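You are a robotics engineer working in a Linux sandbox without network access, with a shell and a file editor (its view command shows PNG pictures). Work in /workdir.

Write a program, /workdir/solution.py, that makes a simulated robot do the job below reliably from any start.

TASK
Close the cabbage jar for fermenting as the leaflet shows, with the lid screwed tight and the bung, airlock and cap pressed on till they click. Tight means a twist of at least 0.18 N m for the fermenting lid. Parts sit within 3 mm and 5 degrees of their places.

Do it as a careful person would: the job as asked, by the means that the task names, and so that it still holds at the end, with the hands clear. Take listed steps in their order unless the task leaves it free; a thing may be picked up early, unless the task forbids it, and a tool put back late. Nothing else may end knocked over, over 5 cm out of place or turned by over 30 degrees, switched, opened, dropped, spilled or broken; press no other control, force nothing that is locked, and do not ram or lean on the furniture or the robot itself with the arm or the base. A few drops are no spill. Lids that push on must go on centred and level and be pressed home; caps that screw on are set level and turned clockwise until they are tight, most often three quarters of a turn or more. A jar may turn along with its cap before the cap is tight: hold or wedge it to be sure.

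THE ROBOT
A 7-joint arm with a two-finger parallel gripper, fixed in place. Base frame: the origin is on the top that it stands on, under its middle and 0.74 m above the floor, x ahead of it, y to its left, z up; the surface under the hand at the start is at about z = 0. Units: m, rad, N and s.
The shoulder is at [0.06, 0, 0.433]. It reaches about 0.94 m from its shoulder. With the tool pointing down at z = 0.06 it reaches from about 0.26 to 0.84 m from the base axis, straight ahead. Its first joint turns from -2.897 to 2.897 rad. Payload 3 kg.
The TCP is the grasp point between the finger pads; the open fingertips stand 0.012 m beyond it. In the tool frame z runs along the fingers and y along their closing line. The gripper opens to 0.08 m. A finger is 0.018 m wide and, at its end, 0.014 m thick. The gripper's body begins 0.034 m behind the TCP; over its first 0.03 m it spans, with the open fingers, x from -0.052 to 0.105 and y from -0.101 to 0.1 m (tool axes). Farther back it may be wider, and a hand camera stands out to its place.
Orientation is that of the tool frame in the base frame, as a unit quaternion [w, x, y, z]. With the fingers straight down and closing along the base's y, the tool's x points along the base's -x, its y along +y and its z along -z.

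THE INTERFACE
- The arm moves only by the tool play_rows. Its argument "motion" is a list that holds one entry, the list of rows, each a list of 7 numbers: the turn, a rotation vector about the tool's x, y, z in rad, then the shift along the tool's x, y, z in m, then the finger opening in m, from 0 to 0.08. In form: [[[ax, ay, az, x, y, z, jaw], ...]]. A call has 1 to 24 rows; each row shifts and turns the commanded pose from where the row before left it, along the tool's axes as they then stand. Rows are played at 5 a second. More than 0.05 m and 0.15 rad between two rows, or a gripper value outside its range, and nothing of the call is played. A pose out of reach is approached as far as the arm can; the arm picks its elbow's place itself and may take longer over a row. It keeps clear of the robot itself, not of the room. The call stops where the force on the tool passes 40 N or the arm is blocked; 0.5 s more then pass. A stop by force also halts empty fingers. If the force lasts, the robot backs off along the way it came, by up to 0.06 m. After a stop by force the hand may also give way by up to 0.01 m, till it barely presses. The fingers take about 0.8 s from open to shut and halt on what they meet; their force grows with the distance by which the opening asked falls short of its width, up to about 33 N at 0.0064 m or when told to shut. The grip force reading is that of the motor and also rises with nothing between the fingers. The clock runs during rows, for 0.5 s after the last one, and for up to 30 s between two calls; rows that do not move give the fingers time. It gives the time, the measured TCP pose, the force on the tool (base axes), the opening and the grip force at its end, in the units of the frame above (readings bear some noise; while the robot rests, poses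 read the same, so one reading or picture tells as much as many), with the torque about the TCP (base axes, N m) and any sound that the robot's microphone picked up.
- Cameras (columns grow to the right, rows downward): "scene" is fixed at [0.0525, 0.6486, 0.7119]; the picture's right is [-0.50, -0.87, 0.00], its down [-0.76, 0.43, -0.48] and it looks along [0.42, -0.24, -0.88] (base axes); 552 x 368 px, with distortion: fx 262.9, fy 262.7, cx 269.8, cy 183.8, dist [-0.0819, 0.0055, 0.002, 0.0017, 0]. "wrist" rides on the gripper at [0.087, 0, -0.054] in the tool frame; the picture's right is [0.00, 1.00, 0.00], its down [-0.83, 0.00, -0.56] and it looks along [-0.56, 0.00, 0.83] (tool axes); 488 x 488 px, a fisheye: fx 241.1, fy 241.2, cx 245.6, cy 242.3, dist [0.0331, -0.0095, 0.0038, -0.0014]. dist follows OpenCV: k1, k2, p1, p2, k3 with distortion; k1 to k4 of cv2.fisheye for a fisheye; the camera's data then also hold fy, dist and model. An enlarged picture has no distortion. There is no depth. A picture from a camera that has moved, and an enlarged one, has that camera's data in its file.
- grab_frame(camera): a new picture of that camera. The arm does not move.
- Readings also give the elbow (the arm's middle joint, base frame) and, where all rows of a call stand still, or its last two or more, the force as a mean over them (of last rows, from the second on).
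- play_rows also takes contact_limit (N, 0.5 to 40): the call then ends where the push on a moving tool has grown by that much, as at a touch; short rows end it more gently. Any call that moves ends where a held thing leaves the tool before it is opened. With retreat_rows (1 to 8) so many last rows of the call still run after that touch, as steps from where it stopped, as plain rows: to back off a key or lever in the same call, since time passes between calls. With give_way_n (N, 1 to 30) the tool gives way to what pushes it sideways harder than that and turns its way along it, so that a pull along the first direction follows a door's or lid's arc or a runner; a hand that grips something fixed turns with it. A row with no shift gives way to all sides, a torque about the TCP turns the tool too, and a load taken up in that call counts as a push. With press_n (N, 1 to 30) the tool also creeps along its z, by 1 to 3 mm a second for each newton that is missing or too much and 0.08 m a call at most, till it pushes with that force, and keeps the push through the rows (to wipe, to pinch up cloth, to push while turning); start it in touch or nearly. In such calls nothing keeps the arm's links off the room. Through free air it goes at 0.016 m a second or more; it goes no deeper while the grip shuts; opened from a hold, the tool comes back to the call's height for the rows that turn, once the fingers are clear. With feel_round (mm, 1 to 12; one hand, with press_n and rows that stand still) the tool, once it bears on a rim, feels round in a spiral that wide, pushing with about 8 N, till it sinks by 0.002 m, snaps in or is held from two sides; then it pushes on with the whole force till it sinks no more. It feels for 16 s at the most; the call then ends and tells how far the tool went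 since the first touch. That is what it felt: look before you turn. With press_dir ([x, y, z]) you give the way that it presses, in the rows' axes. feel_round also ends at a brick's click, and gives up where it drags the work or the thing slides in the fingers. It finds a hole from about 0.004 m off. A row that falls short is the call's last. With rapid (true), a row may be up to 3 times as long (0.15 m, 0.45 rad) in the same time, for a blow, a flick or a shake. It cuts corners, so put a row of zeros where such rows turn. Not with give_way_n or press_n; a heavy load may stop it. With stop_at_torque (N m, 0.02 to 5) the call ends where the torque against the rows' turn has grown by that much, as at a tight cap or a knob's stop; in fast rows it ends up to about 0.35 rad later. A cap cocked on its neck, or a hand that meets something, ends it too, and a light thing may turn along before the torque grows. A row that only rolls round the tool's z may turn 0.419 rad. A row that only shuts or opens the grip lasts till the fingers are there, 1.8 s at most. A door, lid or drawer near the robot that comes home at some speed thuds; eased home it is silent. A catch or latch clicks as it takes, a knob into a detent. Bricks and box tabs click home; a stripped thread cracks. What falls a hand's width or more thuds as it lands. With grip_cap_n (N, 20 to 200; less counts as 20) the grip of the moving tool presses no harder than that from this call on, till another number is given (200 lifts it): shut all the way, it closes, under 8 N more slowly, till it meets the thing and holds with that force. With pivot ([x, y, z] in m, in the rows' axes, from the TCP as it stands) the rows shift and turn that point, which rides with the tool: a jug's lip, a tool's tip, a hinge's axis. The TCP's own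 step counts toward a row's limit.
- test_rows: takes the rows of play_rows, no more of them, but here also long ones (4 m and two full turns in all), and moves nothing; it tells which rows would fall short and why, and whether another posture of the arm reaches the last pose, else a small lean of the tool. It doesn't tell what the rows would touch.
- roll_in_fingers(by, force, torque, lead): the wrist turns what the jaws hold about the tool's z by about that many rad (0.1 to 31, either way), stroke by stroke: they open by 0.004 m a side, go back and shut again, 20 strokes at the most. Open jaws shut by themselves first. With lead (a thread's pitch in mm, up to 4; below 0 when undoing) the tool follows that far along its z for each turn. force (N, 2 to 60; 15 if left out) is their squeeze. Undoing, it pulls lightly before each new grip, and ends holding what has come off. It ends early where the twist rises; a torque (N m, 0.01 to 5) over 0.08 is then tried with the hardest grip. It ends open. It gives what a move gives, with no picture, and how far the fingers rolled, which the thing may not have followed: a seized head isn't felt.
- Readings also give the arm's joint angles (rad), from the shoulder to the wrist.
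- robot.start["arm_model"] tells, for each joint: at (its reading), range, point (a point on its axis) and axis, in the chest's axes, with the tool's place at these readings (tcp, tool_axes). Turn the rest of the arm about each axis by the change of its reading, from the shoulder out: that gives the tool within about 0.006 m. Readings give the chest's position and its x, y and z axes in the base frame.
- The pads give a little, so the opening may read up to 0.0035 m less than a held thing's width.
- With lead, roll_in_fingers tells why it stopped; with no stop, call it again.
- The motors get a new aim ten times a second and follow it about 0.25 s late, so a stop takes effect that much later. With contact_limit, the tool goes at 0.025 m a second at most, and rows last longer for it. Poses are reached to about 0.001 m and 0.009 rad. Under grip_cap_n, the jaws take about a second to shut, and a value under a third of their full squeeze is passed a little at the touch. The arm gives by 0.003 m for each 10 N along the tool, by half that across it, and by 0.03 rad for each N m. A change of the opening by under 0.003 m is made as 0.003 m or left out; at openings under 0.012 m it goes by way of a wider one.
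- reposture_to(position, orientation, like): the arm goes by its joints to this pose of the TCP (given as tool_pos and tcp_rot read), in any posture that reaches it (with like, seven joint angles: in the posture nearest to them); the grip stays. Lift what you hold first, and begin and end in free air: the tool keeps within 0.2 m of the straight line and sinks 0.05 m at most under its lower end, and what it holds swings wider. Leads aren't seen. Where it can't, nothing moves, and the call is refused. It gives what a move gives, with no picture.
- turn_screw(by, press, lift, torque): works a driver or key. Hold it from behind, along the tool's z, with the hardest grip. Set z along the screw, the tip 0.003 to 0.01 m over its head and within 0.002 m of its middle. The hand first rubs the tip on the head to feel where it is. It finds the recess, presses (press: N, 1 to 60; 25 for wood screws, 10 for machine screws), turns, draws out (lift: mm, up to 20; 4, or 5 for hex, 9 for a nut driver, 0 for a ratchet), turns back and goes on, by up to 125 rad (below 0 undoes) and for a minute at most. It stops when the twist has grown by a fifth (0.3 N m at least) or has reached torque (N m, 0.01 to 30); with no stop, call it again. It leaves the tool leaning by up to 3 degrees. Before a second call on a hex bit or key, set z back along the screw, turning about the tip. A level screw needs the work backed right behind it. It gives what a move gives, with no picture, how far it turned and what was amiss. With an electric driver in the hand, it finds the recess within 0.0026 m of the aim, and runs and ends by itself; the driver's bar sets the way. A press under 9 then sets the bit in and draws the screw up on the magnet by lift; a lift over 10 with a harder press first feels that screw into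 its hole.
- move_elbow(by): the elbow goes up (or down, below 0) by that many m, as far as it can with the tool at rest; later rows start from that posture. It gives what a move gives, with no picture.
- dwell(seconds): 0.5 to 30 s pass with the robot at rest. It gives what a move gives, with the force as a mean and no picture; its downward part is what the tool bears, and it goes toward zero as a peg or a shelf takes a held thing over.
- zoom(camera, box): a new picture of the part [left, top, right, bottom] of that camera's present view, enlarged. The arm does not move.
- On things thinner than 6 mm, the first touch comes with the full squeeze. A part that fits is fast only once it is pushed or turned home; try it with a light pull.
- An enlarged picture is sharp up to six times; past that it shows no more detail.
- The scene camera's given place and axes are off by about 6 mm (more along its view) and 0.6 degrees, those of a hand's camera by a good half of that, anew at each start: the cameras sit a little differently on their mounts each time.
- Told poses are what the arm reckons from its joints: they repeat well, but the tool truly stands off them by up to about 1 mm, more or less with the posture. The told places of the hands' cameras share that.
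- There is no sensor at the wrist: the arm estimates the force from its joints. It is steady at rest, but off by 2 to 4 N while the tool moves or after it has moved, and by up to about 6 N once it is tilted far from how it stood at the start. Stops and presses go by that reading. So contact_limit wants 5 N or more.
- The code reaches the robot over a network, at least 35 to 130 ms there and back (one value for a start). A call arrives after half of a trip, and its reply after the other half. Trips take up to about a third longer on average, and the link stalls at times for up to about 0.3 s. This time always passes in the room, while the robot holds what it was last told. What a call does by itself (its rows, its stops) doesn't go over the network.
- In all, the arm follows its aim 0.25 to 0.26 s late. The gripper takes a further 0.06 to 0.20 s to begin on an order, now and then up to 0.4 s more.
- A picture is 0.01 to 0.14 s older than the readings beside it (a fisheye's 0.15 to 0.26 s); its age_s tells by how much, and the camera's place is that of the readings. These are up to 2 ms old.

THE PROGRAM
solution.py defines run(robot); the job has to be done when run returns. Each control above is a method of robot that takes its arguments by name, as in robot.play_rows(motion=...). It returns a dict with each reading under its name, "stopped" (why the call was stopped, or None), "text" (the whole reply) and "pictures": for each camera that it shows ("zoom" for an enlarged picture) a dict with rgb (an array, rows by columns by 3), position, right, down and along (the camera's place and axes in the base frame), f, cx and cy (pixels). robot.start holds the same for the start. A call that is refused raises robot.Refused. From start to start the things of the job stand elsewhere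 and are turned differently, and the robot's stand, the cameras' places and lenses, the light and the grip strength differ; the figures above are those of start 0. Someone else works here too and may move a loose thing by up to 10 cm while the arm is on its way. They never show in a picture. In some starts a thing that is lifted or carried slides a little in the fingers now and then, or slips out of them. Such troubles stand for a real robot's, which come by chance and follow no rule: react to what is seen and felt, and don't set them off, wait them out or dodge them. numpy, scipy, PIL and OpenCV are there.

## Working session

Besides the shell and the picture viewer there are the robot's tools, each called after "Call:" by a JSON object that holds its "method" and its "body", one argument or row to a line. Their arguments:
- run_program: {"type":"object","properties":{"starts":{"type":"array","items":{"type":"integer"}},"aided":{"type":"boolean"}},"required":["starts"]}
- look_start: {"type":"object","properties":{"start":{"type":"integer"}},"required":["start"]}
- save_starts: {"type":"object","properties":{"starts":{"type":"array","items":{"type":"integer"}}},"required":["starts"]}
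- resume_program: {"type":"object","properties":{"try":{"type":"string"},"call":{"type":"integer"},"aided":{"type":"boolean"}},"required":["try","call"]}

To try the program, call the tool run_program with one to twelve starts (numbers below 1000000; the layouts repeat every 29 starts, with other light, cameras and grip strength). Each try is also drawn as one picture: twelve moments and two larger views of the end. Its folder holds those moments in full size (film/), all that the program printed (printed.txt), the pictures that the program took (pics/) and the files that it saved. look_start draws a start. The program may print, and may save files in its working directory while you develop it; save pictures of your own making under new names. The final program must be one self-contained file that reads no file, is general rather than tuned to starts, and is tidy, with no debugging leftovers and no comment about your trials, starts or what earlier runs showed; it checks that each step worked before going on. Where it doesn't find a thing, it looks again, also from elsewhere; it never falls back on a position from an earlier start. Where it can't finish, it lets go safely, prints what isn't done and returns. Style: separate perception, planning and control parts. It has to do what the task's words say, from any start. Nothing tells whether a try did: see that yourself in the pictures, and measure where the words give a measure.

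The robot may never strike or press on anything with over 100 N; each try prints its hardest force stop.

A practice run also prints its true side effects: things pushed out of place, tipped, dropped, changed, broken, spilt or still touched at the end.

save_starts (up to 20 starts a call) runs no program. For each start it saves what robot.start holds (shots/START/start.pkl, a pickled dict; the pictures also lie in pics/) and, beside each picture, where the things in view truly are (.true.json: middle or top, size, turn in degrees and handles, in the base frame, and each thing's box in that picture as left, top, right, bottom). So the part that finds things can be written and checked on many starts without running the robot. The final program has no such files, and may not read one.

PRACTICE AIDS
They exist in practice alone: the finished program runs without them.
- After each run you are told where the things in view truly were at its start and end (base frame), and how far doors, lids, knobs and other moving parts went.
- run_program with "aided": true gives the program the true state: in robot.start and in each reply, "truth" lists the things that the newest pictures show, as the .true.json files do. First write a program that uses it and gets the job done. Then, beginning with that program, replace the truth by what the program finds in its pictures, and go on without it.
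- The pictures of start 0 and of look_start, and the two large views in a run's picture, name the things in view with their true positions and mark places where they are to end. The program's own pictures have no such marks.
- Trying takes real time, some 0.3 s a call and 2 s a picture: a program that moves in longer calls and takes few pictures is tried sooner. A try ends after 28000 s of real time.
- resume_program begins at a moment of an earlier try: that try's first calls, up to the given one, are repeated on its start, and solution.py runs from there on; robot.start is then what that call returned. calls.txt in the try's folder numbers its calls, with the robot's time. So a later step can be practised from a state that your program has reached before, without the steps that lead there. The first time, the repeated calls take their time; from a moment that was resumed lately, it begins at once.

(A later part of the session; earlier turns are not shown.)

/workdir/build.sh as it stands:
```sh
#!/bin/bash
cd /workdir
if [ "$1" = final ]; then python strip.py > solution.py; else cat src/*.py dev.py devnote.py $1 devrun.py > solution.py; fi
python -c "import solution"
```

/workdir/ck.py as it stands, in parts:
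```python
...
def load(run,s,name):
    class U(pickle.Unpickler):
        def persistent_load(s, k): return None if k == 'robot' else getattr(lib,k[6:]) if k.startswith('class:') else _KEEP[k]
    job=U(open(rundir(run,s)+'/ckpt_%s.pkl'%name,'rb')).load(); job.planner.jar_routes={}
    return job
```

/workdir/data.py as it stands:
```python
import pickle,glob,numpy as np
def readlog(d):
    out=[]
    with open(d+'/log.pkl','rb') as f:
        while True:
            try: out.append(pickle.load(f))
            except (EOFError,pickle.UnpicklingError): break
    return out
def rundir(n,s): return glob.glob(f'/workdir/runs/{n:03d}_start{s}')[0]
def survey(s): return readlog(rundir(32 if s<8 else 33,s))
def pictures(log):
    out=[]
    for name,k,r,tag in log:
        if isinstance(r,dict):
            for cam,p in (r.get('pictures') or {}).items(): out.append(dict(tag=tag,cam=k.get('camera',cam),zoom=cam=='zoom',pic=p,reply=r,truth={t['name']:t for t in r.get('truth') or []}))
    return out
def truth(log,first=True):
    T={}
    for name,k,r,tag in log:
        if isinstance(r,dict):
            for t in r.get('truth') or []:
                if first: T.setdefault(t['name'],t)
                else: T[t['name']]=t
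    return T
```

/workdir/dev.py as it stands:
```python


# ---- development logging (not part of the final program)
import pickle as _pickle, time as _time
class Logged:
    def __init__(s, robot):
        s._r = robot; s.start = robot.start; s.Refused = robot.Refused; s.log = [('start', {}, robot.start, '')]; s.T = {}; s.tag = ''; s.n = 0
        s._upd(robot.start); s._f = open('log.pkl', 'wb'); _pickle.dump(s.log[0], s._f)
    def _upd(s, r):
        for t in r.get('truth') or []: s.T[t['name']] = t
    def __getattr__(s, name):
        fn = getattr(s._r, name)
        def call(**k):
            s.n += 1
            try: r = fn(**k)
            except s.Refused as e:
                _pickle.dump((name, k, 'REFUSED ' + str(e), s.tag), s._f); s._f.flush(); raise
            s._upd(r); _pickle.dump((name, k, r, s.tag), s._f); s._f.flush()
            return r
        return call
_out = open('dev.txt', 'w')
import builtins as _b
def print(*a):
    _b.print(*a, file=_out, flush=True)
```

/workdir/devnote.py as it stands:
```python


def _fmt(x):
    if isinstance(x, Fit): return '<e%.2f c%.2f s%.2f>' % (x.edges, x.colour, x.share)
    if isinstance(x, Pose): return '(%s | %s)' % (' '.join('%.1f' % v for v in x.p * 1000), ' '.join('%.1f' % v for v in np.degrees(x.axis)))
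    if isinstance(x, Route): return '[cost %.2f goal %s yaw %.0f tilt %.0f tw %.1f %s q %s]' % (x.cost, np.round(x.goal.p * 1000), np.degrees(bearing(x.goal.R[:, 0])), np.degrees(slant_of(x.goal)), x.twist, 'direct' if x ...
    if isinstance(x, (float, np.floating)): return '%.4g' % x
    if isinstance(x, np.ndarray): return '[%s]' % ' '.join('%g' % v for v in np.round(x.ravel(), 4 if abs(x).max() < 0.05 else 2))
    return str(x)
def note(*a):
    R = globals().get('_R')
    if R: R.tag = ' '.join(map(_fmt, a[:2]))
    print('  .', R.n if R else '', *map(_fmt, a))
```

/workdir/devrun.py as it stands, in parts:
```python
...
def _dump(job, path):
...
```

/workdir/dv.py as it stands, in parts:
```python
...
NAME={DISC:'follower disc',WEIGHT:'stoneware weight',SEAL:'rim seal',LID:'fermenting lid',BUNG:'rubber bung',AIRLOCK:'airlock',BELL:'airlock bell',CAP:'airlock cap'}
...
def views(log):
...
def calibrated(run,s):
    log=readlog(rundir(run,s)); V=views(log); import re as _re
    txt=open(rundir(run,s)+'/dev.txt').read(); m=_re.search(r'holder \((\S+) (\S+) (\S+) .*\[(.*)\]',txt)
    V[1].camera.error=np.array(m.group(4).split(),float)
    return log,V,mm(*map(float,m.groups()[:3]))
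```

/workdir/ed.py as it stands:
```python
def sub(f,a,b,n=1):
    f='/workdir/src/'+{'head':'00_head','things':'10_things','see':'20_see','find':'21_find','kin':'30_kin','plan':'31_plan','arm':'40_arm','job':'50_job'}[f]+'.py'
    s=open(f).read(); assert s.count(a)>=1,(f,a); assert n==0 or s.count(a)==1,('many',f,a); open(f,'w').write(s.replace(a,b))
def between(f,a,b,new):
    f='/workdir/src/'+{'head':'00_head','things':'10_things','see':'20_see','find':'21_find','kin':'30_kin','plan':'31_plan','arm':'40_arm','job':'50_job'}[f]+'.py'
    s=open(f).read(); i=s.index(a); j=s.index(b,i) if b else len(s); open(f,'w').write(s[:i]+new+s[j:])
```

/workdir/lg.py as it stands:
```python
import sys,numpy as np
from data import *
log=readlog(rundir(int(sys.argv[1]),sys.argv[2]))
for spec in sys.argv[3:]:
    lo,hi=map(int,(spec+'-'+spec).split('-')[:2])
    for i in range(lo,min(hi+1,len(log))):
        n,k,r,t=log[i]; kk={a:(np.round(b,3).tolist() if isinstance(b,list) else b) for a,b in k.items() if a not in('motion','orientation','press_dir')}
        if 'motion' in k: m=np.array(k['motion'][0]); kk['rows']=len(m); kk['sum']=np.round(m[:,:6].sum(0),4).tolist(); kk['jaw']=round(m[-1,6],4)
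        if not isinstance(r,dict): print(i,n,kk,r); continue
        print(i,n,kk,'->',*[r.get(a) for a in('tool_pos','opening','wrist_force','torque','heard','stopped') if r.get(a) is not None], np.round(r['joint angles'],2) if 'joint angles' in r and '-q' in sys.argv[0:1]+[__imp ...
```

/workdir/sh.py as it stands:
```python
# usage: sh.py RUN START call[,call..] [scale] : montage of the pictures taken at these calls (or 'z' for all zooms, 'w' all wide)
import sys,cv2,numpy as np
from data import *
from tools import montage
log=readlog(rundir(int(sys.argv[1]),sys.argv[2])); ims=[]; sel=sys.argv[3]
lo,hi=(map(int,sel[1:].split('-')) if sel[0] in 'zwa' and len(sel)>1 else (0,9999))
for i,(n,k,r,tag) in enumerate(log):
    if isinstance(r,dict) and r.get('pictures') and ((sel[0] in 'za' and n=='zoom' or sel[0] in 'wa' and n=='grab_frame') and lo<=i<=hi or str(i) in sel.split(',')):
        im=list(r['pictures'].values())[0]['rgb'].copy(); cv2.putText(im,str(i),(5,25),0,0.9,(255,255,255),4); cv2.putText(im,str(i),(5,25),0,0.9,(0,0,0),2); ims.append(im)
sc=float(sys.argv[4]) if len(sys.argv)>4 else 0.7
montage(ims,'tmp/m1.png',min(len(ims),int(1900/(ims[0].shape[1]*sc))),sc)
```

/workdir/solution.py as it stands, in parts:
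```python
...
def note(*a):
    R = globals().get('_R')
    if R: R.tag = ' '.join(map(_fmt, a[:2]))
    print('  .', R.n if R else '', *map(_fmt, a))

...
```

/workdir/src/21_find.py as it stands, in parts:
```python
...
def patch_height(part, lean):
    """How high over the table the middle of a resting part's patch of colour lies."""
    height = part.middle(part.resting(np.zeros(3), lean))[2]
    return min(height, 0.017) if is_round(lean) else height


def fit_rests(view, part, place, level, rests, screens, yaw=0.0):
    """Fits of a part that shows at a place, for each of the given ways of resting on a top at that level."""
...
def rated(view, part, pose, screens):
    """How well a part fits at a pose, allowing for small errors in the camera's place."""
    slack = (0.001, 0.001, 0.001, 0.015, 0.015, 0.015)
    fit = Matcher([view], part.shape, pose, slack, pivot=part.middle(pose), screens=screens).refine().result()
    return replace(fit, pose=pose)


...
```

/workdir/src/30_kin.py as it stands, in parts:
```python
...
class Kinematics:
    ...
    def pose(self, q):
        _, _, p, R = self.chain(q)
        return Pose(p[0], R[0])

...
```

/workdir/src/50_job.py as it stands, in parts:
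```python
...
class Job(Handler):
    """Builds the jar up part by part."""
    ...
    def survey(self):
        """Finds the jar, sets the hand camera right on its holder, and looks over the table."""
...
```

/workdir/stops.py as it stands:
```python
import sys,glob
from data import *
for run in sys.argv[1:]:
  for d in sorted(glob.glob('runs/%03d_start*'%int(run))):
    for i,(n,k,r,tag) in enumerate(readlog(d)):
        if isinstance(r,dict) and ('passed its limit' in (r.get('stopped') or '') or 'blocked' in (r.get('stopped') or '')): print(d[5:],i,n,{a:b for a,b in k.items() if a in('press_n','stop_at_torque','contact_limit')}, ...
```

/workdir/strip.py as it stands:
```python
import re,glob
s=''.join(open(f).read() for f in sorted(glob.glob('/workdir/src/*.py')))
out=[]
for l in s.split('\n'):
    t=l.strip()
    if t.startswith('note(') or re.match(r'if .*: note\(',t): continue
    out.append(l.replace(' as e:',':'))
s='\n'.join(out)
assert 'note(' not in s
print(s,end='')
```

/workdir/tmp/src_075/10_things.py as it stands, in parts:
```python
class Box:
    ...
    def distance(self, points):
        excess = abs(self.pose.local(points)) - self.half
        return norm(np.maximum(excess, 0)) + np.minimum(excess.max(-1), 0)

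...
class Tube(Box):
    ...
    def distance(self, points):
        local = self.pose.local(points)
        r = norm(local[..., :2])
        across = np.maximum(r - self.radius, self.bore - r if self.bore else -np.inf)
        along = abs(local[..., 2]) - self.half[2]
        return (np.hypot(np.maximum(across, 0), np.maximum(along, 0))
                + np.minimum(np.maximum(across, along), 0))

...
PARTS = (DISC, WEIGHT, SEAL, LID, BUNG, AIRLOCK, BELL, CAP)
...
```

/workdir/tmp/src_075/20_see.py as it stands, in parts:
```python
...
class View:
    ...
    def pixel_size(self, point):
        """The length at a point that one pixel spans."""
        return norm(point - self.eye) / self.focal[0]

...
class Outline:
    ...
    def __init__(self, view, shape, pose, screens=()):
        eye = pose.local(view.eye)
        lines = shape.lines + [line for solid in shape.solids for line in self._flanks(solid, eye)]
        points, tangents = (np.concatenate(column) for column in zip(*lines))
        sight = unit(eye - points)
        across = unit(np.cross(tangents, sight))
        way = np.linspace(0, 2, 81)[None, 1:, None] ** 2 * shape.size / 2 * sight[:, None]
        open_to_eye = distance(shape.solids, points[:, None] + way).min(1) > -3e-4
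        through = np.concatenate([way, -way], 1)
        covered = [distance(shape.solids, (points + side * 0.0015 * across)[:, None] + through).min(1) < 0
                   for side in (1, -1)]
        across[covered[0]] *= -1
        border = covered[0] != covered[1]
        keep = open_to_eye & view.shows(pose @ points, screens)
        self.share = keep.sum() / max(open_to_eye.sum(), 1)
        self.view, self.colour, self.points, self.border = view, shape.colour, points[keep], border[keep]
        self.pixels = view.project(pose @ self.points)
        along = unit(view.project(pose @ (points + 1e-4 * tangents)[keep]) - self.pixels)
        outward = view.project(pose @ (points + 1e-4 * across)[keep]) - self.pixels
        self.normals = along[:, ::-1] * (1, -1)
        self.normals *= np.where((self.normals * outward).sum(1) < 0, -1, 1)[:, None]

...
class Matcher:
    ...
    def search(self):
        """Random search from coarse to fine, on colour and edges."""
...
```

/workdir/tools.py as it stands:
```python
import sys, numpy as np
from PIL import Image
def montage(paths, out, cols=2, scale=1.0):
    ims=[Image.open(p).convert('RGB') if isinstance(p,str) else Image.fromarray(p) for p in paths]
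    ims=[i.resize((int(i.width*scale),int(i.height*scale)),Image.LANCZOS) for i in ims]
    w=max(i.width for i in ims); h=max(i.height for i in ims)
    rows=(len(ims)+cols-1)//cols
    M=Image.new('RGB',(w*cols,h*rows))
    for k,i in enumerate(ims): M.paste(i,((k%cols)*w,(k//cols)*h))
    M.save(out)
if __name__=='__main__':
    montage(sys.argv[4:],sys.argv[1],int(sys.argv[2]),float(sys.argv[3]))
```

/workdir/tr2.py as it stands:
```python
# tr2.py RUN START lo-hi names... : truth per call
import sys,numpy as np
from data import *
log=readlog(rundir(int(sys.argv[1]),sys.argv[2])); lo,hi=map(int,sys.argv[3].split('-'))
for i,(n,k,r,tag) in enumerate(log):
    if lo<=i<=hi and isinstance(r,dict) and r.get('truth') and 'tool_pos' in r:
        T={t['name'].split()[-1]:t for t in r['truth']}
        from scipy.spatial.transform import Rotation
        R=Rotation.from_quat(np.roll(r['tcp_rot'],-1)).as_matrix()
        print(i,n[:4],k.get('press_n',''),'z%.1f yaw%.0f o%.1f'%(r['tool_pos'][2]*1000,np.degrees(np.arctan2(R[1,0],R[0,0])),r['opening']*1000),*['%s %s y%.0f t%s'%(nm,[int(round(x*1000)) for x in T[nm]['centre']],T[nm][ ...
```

```bash
cd /workdir; cat > e5b.py <<'EOF'
from ed import *
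sub('see','''        through = np.concatenate([way, -way], 1)
        covered = [distance(shape.solids, (points + side * 0.0015 * across)[:, None] + through).min(1) < 0
''','''        through, margin = np.concatenate([way, -way], 1), np.clip(1.5 * view.pixel_size(pose.p), 0.001, 0.0015)
        covered = [distance(shape.solids, (points + side * margin * across)[:, None] + through).min(1) < 0
''')
EOF
cat > t72.py <<'EOF'
# close looks: margin between the best rest and the next one
from dv import *
import re,pickle
out={}
for d in sorted(glob.glob('runs/07[2469]_start*'))+['runs/081_start20']:
    try: log=readlog(d); txt=open(d+'/dev.txt').read()
    except Exception: continue
    looks=[(int(m.group(1)),m.group(2)) for m in re.finditer(r'\. (\d+) close look (.*?) <',txt)]
    looks=[l for l in looks if l[1] in sys.argv[2].split(',')]
    if not looks: continue
    m=re.search(r'holder \((\S+) (\S+) (\S+) .*\[(.*)\]',txt if '081' not in d else open('runs/079_start20/dev.txt').read())
    V=views(log); 
    if not V: continue
    [v for v in V if v.cam=='wrist'][0].camera.error=np.array(m.group(4).split(),float)
    for n,name in looks:
        part=[p for p in PARTS if p.name==name][0]; v=[v for v in V if v.n==n][0]
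        t=v.truth.get(NAME[part])
        if not t: continue
        c=np.array(t['centre'])
        if c[2]>0.04: continue
        fits=fit_rests(v,part,np.r_[c[:2],patch_height(part,0.0)],0.0,part.rests,[])
        fits=[rated(v,part,f.pose,[]) for f in fits]
        b={}
        for f in fits:
            k=round(f.pose.lean,1)
            if k not in b or f.score>b[k].score: b[k]=f
        r=sorted(b.items(),key=lambda kv:-kv[1].score)
        out[d[5:],n,name]=[(k,round(f.edges,2),round(f.colour,2)) for k,f in r[:2]]
pickle.dump(out,open(sys.argv[1],'wb'))
EOF
time python t72.py tmp/cl_old.pkl cap,bell; python e5b.py; python t72.py tmp/cl_new.pkl cap,bell
python - <<'EOF'
import pickle
a,b=[pickle.load(open(f'tmp/cl_{x}.pkl','rb')) for x in ('old','new')]
f=lambda r:' '.join('%.1f:e%.2f c%.2f'%x for x in r)+' m%.2f'%((r[0][1]+r[0][2]-r[1][1]-r[1][2])/2)
for k in a: print(k[0][1:],k[1],k[2][:3],'|',f(a[k]),'|',f(b[k]))
EOF
```

```text
72_start61 380 bel | 0.0:e0.87 c0.91 3.1:e0.84 c0.78 m0.08 | 0.0:e0.87 c0.94 3.1:e0.83 c0.96 m0.01
72_start61 405 bel | 0.0:e0.97 c0.97 3.1:e0.75 c0.83 m0.18 | 0.0:e0.97 c1.00 3.1:e0.75 c0.92 m0.15
72_start61 439 cap | 0.0:e0.85 c0.74 3.1:e0.64 c0.63 m0.16 | 0.0:e0.85 c0.73 3.1:e0.63 c0.72 m0.12
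72_start63 465 bel | 0.0:e0.97 c0.91 3.1:e0.79 c0.88 m0.10 | 0.0:e0.97 c0.95 3.1:e0.79 c0.92 m0.10
72_start63 499 cap | 0.0:e0.87 c0.53 1.6:e0.57 c0.51 m0.16 | 0.0:e0.87 c0.52 1.6:e0.57 c0.50 m0.16
72_start63 511 cap | 0.0:e0.95 c0.72 3.1:e0.64 c0.53 m0.25 | 0.0:e0.95 c0.71 3.1:e0.64 c0.64 m0.19
72_start64 335 bel | 0.0:e0.95 c0.97 3.1:e0.83 c0.81 m0.14 | 0.0:e0.95 c0.98 3.1:e0.81 c0.94 m0.09
72_start64 370 cap | 0.0:e0.87 c0.72 3.1:e0.59 c0.65 m0.17 | 0.0:e0.87 c0.71 3.1:e0.60 c0.70 m0.14
72_start65 385 bel | 0.0:e0.89 c0.97 3.1:e0.71 c0.83 m0.16 | 0.0:e0.89 c0.97 3.1:e0.75 c0.91 m0.10
72_start65 420 cap | 0.0:e0.83 c0.77 3.1:e0.62 c0.70 m0.14 | 0.0:e0.83 c0.76 3.1:e0.62 c0.76 m0.10
72_start66 308 bel | 0.0:e0.91 c0.95 3.1:e0.72 c0.83 m0.15 | 0.0:e0.91 c1.00 3.1:e0.72 c0.92 m0.14
72_start66 342 cap | 0.0:e0.86 c0.70 3.1:e0.63 c0.69 m0.12 | 0.0:e0.86 c0.70 3.1:e0.62 c0.75 m0.10
72_start67 316 bel | 0.0:e0.96 c0.90 3.1:e0.69 c0.81 m0.18 | 0.0:e0.96 c0.93 3.1:e0.68 c0.91 m0.15
72_start67 350 cap | 0.0:e0.94 c0.74 3.1:e0.55 c0.61 m0.26 | 0.0:e0.94 c0.73 3.1:e0.55 c0.74 m0.19
72_start68 510 bel | 0.0:e0.97 c0.85 3.1:e0.76 c0.77 m0.14 | 0.0:e0.98 c0.87 3.1:e0.76 c0.91 m0.09
72_start68 544 cap | 0.0:e0.91 c0.76 3.1:e0.41 c0.63 m0.32 | 0.0:e0.91 c0.76 3.1:e0.56 c0.77 m0.17
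72_start69 509 bel | 0.0:e0.94 c0.97 3.1:e0.77 c0.83 m0.15 | 0.0:e0.94 c0.99 3.1:e0.77 c0.92 m0.12
72_start69 543 cap | 0.0:e0.92 c0.37 3.1:e0.56 c0.25 m0.24 | 0.0:e0.93 c0.37 3.1:e0.55 c0.28 m0.23
74_start70 364 bel | 0.0:e0.90 c0.96 3.1:e0.73 c0.86 m0.13 | 0.0:e0.90 c1.00 3.1:e0.73 c0.94 m0.11
74_start70 399 cap | 0.0:e0.96 c0.71 3.1:e0.59 c0.60 m0.24 | 0.0:e0.96 c0.71 3.1:e0.60 c0.68 m0.19
74_start71 331 bel | 0.0:e0.95 c0.93 3.1:e0.76 c0.78 m0.17 | 0.0:e0.95 c0.94 3.1:e0.76 c0.87 m0.13
74_start71 366 cap | 0.0:e0.90 c0.55 3.1:e0.58 c0.45 m0.21 | 0.0:e0.90 c0.55 3.1:e0.58 c0.51 m0.18
74_start72 328 bel | 0.0:e0.95 c0.98 3.1:e0.75 c0.81 m0.18 | 0.0:e0.95 c1.00 3.1:e0.75 c0.92 m0.14
74_start72 362 cap | 0.0:e0.87 c0.74 3.1:e0.61 c0.60 m0.20 | 0.0:e0.88 c0.73 3.1:e0.61 c0.72 m0.14
74_start87 384 bel | 0.0:e0.92 c0.99 3.1:e0.75 c0.83 m0.17 | 0.0:e0.92 c1.00 3.1:e0.75 c0.91 m0.13
74_start87 418 cap | 0.0:e0.89 c0.68 3.1:e0.56 c0.59 m0.21 | 0.0:e0.89 c0.68 3.1:e0.56 c0.64 m0.18
74_start88 356 bel | 0.0:e0.93 c0.97 3.1:e0.68 c0.91 m0.15 | 0.0:e0.93 c1.00 3.1:e0.68 c0.99 m0.13
74_start88 380 bel | 0.0:e0.94 c0.94 3.1:e0.80 c0.82 m0.13 | 0.0:e0.94 c0.97 3.1:e0.80 c0.90 m0.10
74_start88 414 cap | 0.0:e0.97 c0.73 3.1:e0.57 c0.63 m0.25 | 0.0:e0.97 c0.72 3.1:e0.57 c0.69 m0.22
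74_start89 368 bel | 0.0:e0.93 c0.97 3.1:e0.71 c0.84 m0.17 | 0.0:e0.93 c1.00 3.1:e0.71 c1.00 m0.11
74_start89 404 cap | 0.0:e0.84 c0.77 3.1:e0.62 c0.67 m0.16 | 0.0:e0.84 c0.77 3.1:e0.62 c0.76 m0.11
76_start19 423 bel | 0.0:e0.92 c0.96 3.1:e0.70 c0.81 m0.18 | 0.0:e0.92 c0.96 3.1:e0.70 c0.90 m0.14
76_start19 446 bel | 0.0:e0.91 c0.97 3.1:e0.78 c0.83 m0.13 | 0.0:e0.91 c1.00 3.1:e0.78 c0.95 m0.09
76_start19 481 cap | 0.0:e0.81 c0.75 3.1:e0.65 c0.70 m0.11 | 0.0:e0.81 c0.75 3.1:e0.65 c0.75 m0.08
76_start19 612 cap | 0.0:e0.93 c0.81 3.1:e0.59 c0.65 m0.25 | 0.0:e0.93 c0.81 3.1:e0.59 c0.82 m0.17
79_start45 315 bel | 0.0:e0.95 c0.90 3.1:e0.79 c0.79 m0.14 | 0.0:e0.95 c0.91 3.1:e0.78 c0.88 m0.10
79_start45 349 cap | 0.0:e0.88 c0.71 3.1:e0.59 c0.70 m0.15 | 0.0:e0.88 c0.71 3.1:e0.59 c0.75 m0.12
79_start48 358 bel | 0.0:e0.94 c0.95 3.1:e0.70 c0.81 m0.19 | 0.0:e0.94 c0.97 3.1:e0.71 c0.89 m0.15
79_start48 393 cap | 0.0:e0.91 c0.71 3.1:e0.61 c0.68 m0.17 | 0.0:e0.91 c0.70 3.1:e0.62 c0.72 m0.13
81_start20 10 bel | 0.0:e0.94 c0.98 3.1:e0.73 c0.82 m0.18 | 0.0:e0.94 c1.00 3.1:e0.73 c0.91 m0.15
81_start20 319 bel | 0.0:e0.94 c0.81 3.1:e0.70 c0.66 m0.20 | 0.0:e0.94 c0.83 3.1:e0.72 c0.74 m0.16
81_start20 355 cap | 0.0:e0.89 c0.76 3.1:e0.67 c0.76 m0.11 | 0.0:e0.89 c0.75 3.1:e0.67 c0.79 m0.09
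81_start20 644 cap | 1.6:e0.95 c0.33 3.1:e0.21 c0.22 m0.43 | 1.6:e0.95 c0.32 0.0:e0.21 c0.13 m0.47
81_start20 653 cap | 1.6:e0.93 c0.34 3.1:e0.20 c0.18 m0.45 | 1.6:e0.93 c0.34 3.1:e0.22 c0.11 m0.47
81_start20 672 cap | 0.0:e0.79 c0.81 3.1:e0.92 c0.66 m0.01 | 3.1:e0.92 c0.80 0.0:e0.79 c0.80 m0.07
81_start20 697 cap | 1.6:e0.97 c0.30 3.1:e0.22 c0.22 m0.42 | 1.6:e0.97 c0.31 3.1:e0.25 c0.19 m0.42
81_start20 706 cap | 1.6:e0.96 c0.31 3.1:e0.18 c0.22 m0.44 | 1.6:e0.96 c0.30 0.0:e0.20 c0.15 m0.46
81_start20 730 cap | 0.0:e0.91 c0.49 3.1:e0.63 c0.47 m0.15 | 0.0:e0.91 c0.49 3.1:e0.63 c0.51 m0.13
real	0m49.144s
user	0m45.694s
sys	0m1.366s
```

```bash
cd /workdir; python lg.py 81 20 40-52 | cut -c1-260; python tr2.py 81 20 35-64 bung | cut -c1-200; python stops.py 81 79
```

```text
40 play_rows {'rows': 1, 'sum': [0.0, 0.0, 0.0, 0.0, 0.0, 0.0], 'jaw': np.float64(0.0215)} -> [0.1949, -0.1328, 0.0274] 0.0212 [2.9, -0.5, 0.4] [-0.25, 0.25, 0.45]  
41 play_rows {'rows': 4, 'sum': [0.0, 0.0, 0.0, -0.0001, 0.0001, -0.0553], 'jaw': np.float64(0.0215)} -> [0.1948, -0.1739, 0.0638] 0.0212 [3.2, -0.6, -2.5] [-0.07, 0.39, 0.19]  
42 play_rows {'rows': 8, 'sum': [0.0, 0.0, 0.0, 0.1581, 0.0002, -0.1391], 'jaw': np.float64(0.0215)} -> [0.1943, -0.1737, 0.2748] 0.0212 [1.4, -0.9, -3.3] [-0.05, 0.19, 0.14]  
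43 reposture_to {'position': [0.268, -0.402, 0.214], 'like': [-1.258, 0.307, -0.087, 2.349, 0.976, 1.079, 0.524]} -> [0.2682, -0.4018, 0.2131] 0.0212 [0.1, 1.5, -0.6] [-0.3, 0.1, -0.07]  
44 test_rows {'rows': 6, 'sum': [0.0001, 0.0004, 0.0013, -0.1186, -0.0006, 0.1455], 'jaw': np.float64(0.0215)} ->  every row is in reach
45 play_rows {'rows': 4, 'sum': [0.0001, 0.0004, 0.0013, -0.0752, -0.0006, 0.0666], 'jaw': np.float64(0.0215)} -> [0.2671, -0.4012, 0.1132] 0.0212 [1.0, 0.2, -1.3] [-0.34, 0.02, 0.23]  
46 play_rows {'rows': 4, 'sum': [0.0029, -0.0019, 0.001, -0.0326, 0.0004, 0.0292], 'jaw': np.float64(0.0215)} -> [0.2677, -0.4015, 0.0689] 0.0212 [0.1, 1.5, -0.2] [-0.41, -0.05, 0.15]  
47 play_rows {'contact_limit': 6, 'rows': 5, 'sum': [-0.0036, -0.0015, -0.0046, -0.0081, 0.0, 0.0468], 'jaw': np.float64(0.0215)} -> [0.2926, -0.3868, 0.0319] 0.0212 [-0.5, 0.6, -0.9] [-0.48, -0.08, 0.04]  
48 play_rows {'contact_limit': 6, 'rows': 5, 'sum': [0.0021, 0.0058, 0.0037, -0.0031, 0.0002, 0.0036], 'jaw': np.float64(0.0215)} -> [0.2928, -0.3867, 0.0274] 0.0212 [0.6, 0.3, -2.1] [-0.25, -0.1, 0.16]  
49 play_rows {'rows': 1, 'sum': [0.0, 0.0, 0.0, 0.0, 0.0, 0.0], 'jaw': np.float64(0.041)} -> [0.2928, -0.3867, 0.0274] 0.0412 [0.7, 0.3, -2.1] [-0.24, -0.11, 0.16]  
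50 play_rows {'rows': 4, 'sum': [0.0, 0.0, 0.0, 0.0113, 0.0001, -0.0503], 'jaw': np.float64(0.041)} -> [0.2671, -0.4016, 0.0685] 0.0412 [2.2, 0.7, -2.2] [-0.25, 0.2, 0.08]  
51 play_rows {'rows': 10, 'sum': [0.0, 0.0, 0.0, 0.216, 0.0004, -0.1923], 'jaw': np.float64(0.041)} -> [0.2678, -0.4021, 0.3581] 0.0412 [1.0, -0.7, -1.4] [-0.23, 0.11, 0.14]  
52 reposture_to {'position': [0.285, -0.401, 0.344], 'like': [-2.064, -0.082, 0.916, 2.341, 0.352, 1.06, -2.408]} -> [0.2854, -0.4011, 0.3442] 0.0412 [1.2, 0.0, -1.7] [-0.06, 0.08, 0.1]  
36 play  z48.9 yaw90 o41.8 bung [194, -132, 11] y-143 t0 
37 play  z33.4 yaw90 o41.8 bung [194, -132, 11] y-143 t0 
38 play  z27.3 yaw90 o41.8 bung [194, -132, 11] y-143 t0 
39 play  z27.4 yaw90 o21.2 bung [195, -132, 11] y-144 t0 
40 play  z27.4 yaw90 o21.2 bung [195, -132, 11] y-144 t0 
41 play  z63.8 yaw90 o21.2 bung [195, -173, 47] y-144 t0 
42 play  z274.8 yaw90 o21.2 bung [194, -173, 258] y-144 t0 
43 repo  z213.1 yaw30 o21.2 bung [269, -402, 196] y156 t1 
45 play  z113.2 yaw30 o21.2 bung [268, -401, 96] y156 t0 
46 play  z68.9 yaw30 o21.2 bung [268, -402, 52] y156 t1 
47 play  z31.9 yaw30 o21.2 bung [293, -387, 15] y156 t1 
48 play  z27.4 yaw30 o21.2 bung [293, -387, 11] y156 t0 
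49 play  z27.4 yaw30 o41.2 bung [293, -387, 11] y156 t0 
50 play  z68.5 yaw30 o41.2 bung [293, -387, 11] y156 t0 
51 play  z358.1 yaw30 o41.2 bung [293, -387, 11] y156 t0 
52 repo  z344.2 yaw-120 o41.2 bung [293, -387, 11] y156 t0 
54 dwel  z344.2 yaw-120 o41.2 bung [293, -387, 11] y156 t0 
56 play  z119.6 yaw-120 o41.2 bung [293, -387, 11] y156 t0 
57 play  z79.6 yaw-120 o41.2 bung [296, -385, 11] y156 t0 
58 dwel  z79.6 yaw-120 o41.2 bung [334, -369, 11] y-172 t180 
60 play  z345.6 yaw-120 o41.2 bung [334, -369, 11] y-172 t180 
61 repo  z400.5 yaw121 o41.2 bung [334, -369, 11] y-172 t180 
62 dwel  z400.1 yaw121 o41.2 bung [334, -369, 11] y-172 t180 
64 repo  z344.2 yaw15 o41.2 bung [334, -369, 11] y-172 t180 
```

```bash
cd /workdir; awk 'length>120 && !/note\(/' src/*.py; ./build.sh final; python -m pyflakes solution.py 2>/dev/null; rm -rf tmp/src_082; cp -r src tmp/src_082; cp solution.py tmp/solution_082.py; wc -l solution.py; grep -c "note(" solution.py
```

```text
2226 solution.py
0
```

Call:
{"method": "run_program", "body": {
  "starts": [21,22,23,24,25,26,27,28]
}}

```text
start 21: the program ran to its end; ended at 873 s after 431 calls; force stops 0; side effects: none; picture: runs/082_start21/film.png
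truly, at the start (base frame, m): follower disc middle [0.677, 0.57, 0.025], turned -127.0 degrees; stoneware weight middle [0.538, 0.334, 0.02], turned 141.0 degrees; rim seal middle [0.516, 0.529, 0.006], turned -63.0 degrees; airlock bell middle [0.353, -0.081, 0.016], turned -73.0 degrees; fermenting lid middle [0.755, 0.317, 0.021], turned 31.0 degrees; rubber bung middle [0.167, -0.124, 0.011], turned 83.0 degrees; airlock middle [0.471, 0.073, 0.017], turned -87.0 degrees; airlock cap middle [0.309, 0.143, 0.008], turned -68.0 degrees; leaflet middle [0.646, -0.019, 0.133], turned -139.0 degrees; kraut spoon middle [0.417, -0.332, 0.008], turned -123.0 degrees; cabbage jar middle [0.435, 0.216, 0.079], turned -135.0 degrees
truly, at the end (base frame, m): airlock bell middle [0.435, 0.216, 0.217], turned 121.0 degrees; fermenting lid middle [0.435, 0.216, 0.151], turned 3.0 degrees; rubber bung middle [0.435, 0.216, 0.173], turned 88.0 degrees; airlock middle [0.435, 0.216, 0.206], turned 23.0 degrees; airlock cap middle [0.435, 0.216, 0.242], turned 78.0 degrees; cabbage jar middle [0.435, 0.216, 0.079], turned -140.0 degrees; leaflet middle [0.646, -0.019, 0.133], turned -139.0 degrees
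The jar is closed.

start 22: the simulator could not run this start; take another

start 23: the program ran to its end; ended at 1521 s after 597 calls; force stops 1, the hardest at 40 N; side effects: none; picture: runs/082_start23/film.png
truly, at the start (base frame, m): follower disc middle [0.375, -0.185, 0.025], turned -171.0 degrees; stoneware weight middle [0.499, 0.061, 0.02], turned -31.0 degrees; rim seal middle [0.576, -0.277, 0.006], turned -138.0 degrees; airlock bell middle [0.132, -0.148, 0.016], turned -151.0 degrees; fermenting lid middle [0.484, -0.122, 0.021], turned 100.0 degrees; rubber bung middle [0.272, -0.062, 0.011], turned -92.0 degrees; airlock middle [0.056, -0.274, 0.017], turned 176.0 degrees; airlock cap middle [0.341, -0.072, 0.008], turned 72.0 degrees; leaflet middle [0.257, -0.454, 0.133], turned 169.0 degrees; cabbage jar middle [0.26, -0.205, 0.079], turned -180.0 degrees
truly, at the end (base frame, m): follower disc middle [0.262, -0.204, 0.119], turned 156.0 degrees; stoneware weight middle [0.262, -0.205, 0.119], turned -126.0 degrees; airlock bell middle [0.132, -0.148, 0.016], turned -151.0 degrees; fermenting lid middle [0.26, -0.205, 0.151], turned -68.0 degrees; rubber bung middle [0.26, -0.205, 0.173], turned -163.0 degrees; airlock middle [0.261, -0.206, 0.207], turned 120.0 degrees; airlock cap middle [0.341, -0.072, 0.008], turned 72.0 degrees; leaflet middle [0.257, -0.454, 0.133], turned 169.0 degrees; cabbage jar middle [0.26, -0.205, 0.079], turned 177.0 degrees
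bung: the bung does not show between the fingers
bung: it slipped out of the fingers
airlock: it slipped out of the fingers
bell: the hand finds no clear way to it
bell: the hand finds no clear way to it
bell: the hand finds no clear way to it
bell: the hand finds no clear way to it
bell: the hand finds no clear way to it
bell: the hand finds no clear way to it
bell: the hand finds no clear way to it
bell: the hand finds no clear way to it
bell: the hand finds no clear way to it
bell: the hand finds no clear way to it
Stopped: the bell could not be put on. Not done: bell, cap.

start 24: the simulator could not run this start; take another

start 25: the simulator could not run this start; take another

start 26: the program ran to its end; ended at 772 s after 385 calls; force stops 0; side effects: none; picture: runs/082_start26/film.png
truly, at the start (base frame, m): follower disc middle [0.302, 0.171, 0.025], turned 171.0 degrees; stoneware weight middle [0.438, 0.129, 0.02], turned 131.0 degrees; rim seal middle [0.641, 0.379, 0.006], turned 123.0 degrees; airlock bell middle [0.258, 0.109, 0.016], turned -134.0 degrees; fermenting lid middle [0.578, 0.185, 0.021], turned -133.0 degrees; rubber bung middle [0.325, -0.081, 0.011], turned -137.0 degrees; airlock middle [0.05, -0.228, 0.017], turned -131.0 degrees; airlock cap middle [0.09, -0.327, 0.008], turned 91.0 degrees; cabbage jar middle [0.364, 0.004, 0.079], turned -135.0 degrees
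truly, at the end (base frame, m): follower disc middle [0.364, 0.004, 0.119], turned 167.0 degrees; stoneware weight middle [0.365, 0.004, 0.119], turned -68.0 degrees; airlock bell middle [0.365, 0.004, 0.217], turned -104.0 degrees; fermenting lid middle [0.364, 0.004, 0.151], turned 108.0 degrees; rubber bung middle [0.364, 0.004, 0.173], turned -76.0 degrees; airlock middle [0.365, 0.004, 0.206], turned -150.0 degrees; airlock cap middle [0.365, 0.004, 0.243], turned 31.0 degrees; cabbage jar middle [0.364, 0.004, 0.079], turned -140.0 degrees; leaflet middle [0.553, -0.192, 0.133], turned -131.0 degrees; drying block middle [0.135, -0.131, 0.011], turned -144.0 degrees
The jar is closed.

start 27: the simulator could not run this start; take another

start 28: the simulator could not run this start; take another
```

```bash
cd /workdir; ls runs | tail -12; ls runs/082_start23 runs/082_start23/pics | head -30; cat runs/082_start23/printed.txt | head -30
```

```text
079_start48
079_start49
080_start20
081_start20
082_start21
082_start22
082_start23
082_start24
082_start25
082_start26
082_start27
082_start28
runs/082_start23:
calls.txt
film
film.png
pics
printed.txt
solution.py

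runs/082_start23/pics:
000_scene.json
000_scene.png
000_wrist.json
000_wrist.png
005_wrist.json
005_wrist.png
008_wrist.json
008_wrist.png
013_wrist.json
013_wrist.png
017_wrist.json
017_wrist.png
020_wrist.json
020_wrist.png
024_zoom.json
024_zoom.png
028_zoom.json
028_zoom.png
031_zoom.json
031_zoom.png
038_wrist.json
bung: the bung does not show between the fingers
bung: it slipped out of the fingers
airlock: it slipped out of the fingers
bell: the hand finds no clear way to it
bell: the hand finds no clear way to it
bell: the hand finds no clear way to it
bell: the hand finds no clear way to it
bell: the hand finds no clear way to it
bell: the hand finds no clear way to it
bell: the hand finds no clear way to it
bell: the hand finds no clear way to it
bell: the hand finds no clear way to it
bell: the hand finds no clear way to it
Stopped: the bell could not be put on. Not done: bell, cap.
```

View /workdir/runs/082_start23/film.png

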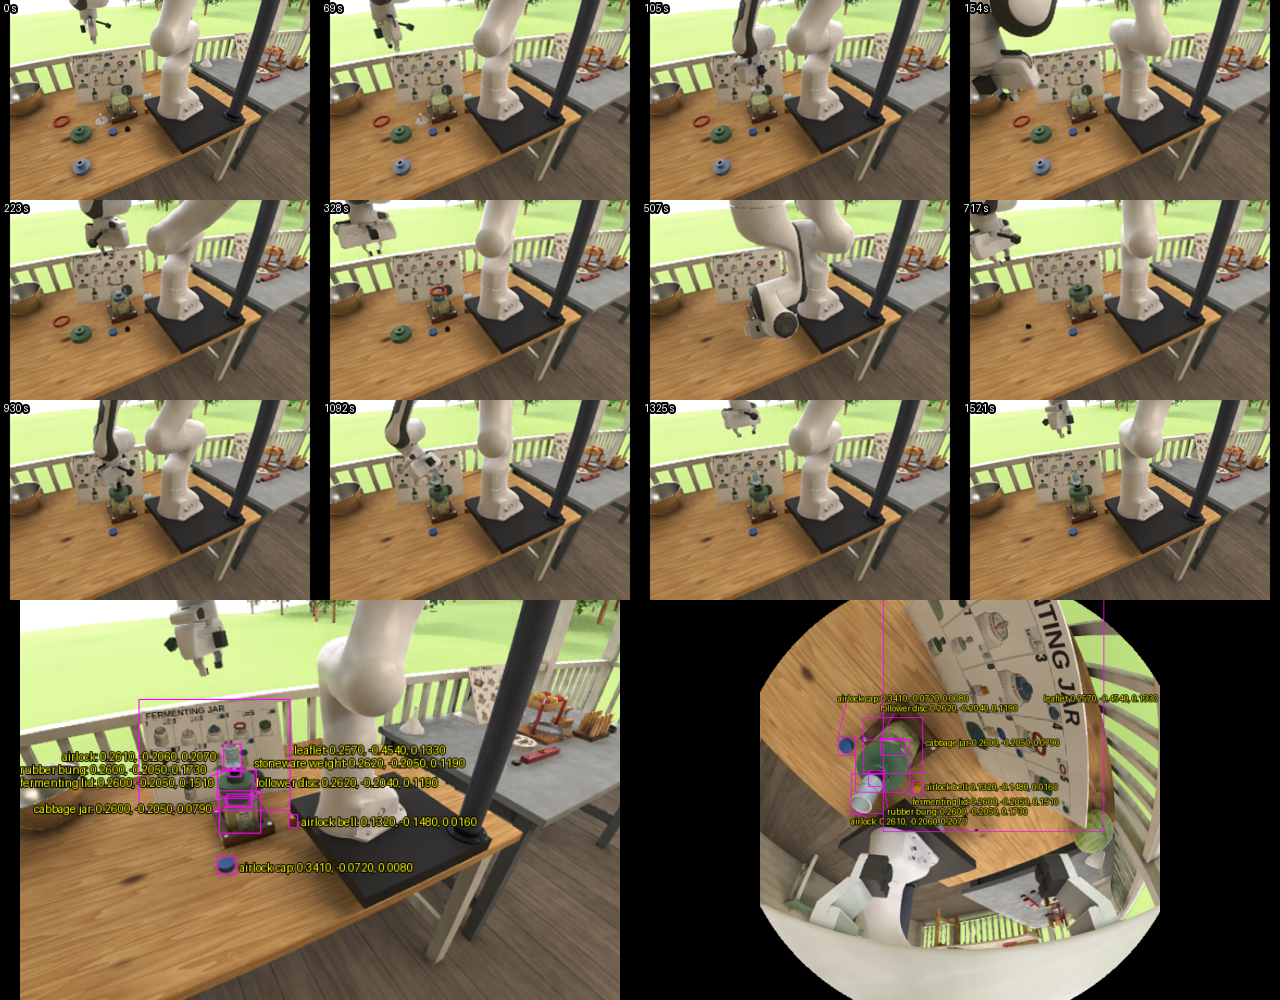

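```bash
cd /workdir; cat > x20.py <<'EOF'

def run(robot):
    job = Job(robot)
    job.survey()
    note("=====", "follower disc")
    _dump(job, 'ckpt_disc.pkl')
    print("surveyed")
EOF
./build.sh x20.py; cat runs/082_start22/* 2>/dev/null | head -5 | cut -c1-200; ls runs/082_start22 runs/082_start24
```

```text
"""Close the cabbage jar for fermenting, in the order of the leaflet.

Sections: shared geometry, perception, planning, control, and the job itself.
Lengths are in metres unless they pass through mm(); poses are in the base frame.
"""
runs/082_start22:
pics
printed.txt
solution.py

runs/082_start24:
pics
printed.txt
solution.py
```

Call:
{"method": "run_program", "body": {
  "starts": [23],
  "aided": true
}}

```text
start 23: the program ran to its end; ended at 41 s after 26 calls; force stops 0; side effects: none; picture: runs/083_start23/film.png
truly, at the start (base frame, m): follower disc middle [0.375, -0.185, 0.025], turned -171.0 degrees; stoneware weight middle [0.499, 0.061, 0.02], turned -31.0 degrees; rim seal middle [0.576, -0.277, 0.006], turned -138.0 degrees; airlock bell middle [0.132, -0.148, 0.016], turned -151.0 degrees; fermenting lid middle [0.484, -0.122, 0.021], turned 100.0 degrees; rubber bung middle [0.272, -0.062, 0.011], turned -92.0 degrees; airlock middle [0.056, -0.274, 0.017], turned 176.0 degrees; airlock cap middle [0.341, -0.072, 0.008], turned 72.0 degrees; leaflet middle [0.257, -0.454, 0.133], turned 169.0 degrees; cabbage jar middle [0.26, -0.205, 0.079], turned -180.0 degrees
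truly, at the end (base frame, m): follower disc middle [0.375, -0.185, 0.025], turned -171.0 degrees; stoneware weight middle [0.499, 0.061, 0.02], turned -31.0 degrees; rim seal middle [0.576, -0.277, 0.006], turned -138.0 degrees; airlock bell middle [0.132, -0.148, 0.016], turned -151.0 degrees; fermenting lid middle [0.484, -0.122, 0.021], turned 100.0 degrees; rubber bung middle [0.272, -0.062, 0.011], turned -92.0 degrees; airlock middle [0.056, -0.274, 0.017], turned 176.0 degrees; airlock cap middle [0.341, -0.072, 0.008], turned 72.0 degrees; cabbage jar middle [0.26, -0.205, 0.079], turned -180.0 degrees; leaflet middle [0.257, -0.454, 0.133], turned 169.0 degrees
surveyed
```

```bash
cd /workdir; ls runs/082_start22/pics | tail -3; ls runs/082_start24/pics | tail -3; cat runs/082_start22/printed.txt runs/082_start24/printed.txt | head; cut -c1-160 runs/083_start23/dev.txt | grep -v route; python sh.py 83 23 w 0.9
```

```text
038_wrist.png
043_zoom.json
043_zoom.png
040_zoom.png
045_wrist.json
045_wrist.png
  . 26 calibrated 3 6 [np.float64(0.2028807081734268), np.float64(0.15103866859153725)]
  . 26 neck <e0.67 c0.00 s1.00> (-0.1 -0.1 -0.9 | 0.0 0.0 57.3)
  . 26 holder (260.1 -204.4 0.3 | 0.0 0.0 57.3) [-0.0009 0.0001 0.0038 -0.0008 -0.0041 -0.0007]
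  . 26 clutter False <e0.78 c0.46 s1.00> (790.0 -512.0 125.0 | 0.0 0.0 57.3)
  . 26 located follower disc <e0.87 c0.99 s1.00> (373.4 -184.3 0.0 | 0.0 0.0 57.3) 1
  . 26 located weight <e0.89 c0.67 s1.00> (497.6 60.2 0.0 | 0.0 0.0 57.3) 1
  . 26 located rim seal <e0.90 c0.96 s1.00> (574.1 -276.8 0.0 | 0.0 0.0 57.3) 1
  . 26 located lid <e0.96 c0.64 s1.00> (483.0 -121.7 0.0 | 0.0 0.0 57.3) 1
  . 26 located bung <e0.55 c0.49 s1.00> (274.2 -59.5 -0.0 | 0.0 0.0 57.3) 1
  . 26 located airlock <e0.64 c0.70 s1.00> (16.1 -268.7 17.0 | 57.0 -5.5 0.0) 1
  . 26 located bell <e0.82 c0.92 s1.00> (130.9 -146.3 -0.0 | 0.0 0.0 57.3) 1
  . 26 located cap <e0.84 c0.73 s1.00> (340.0 -72.2 -0.0 | 0.0 0.0 57.3) 1
  . 26 ===== follower disc
surveyed
  . 26 cpu 25.01
```

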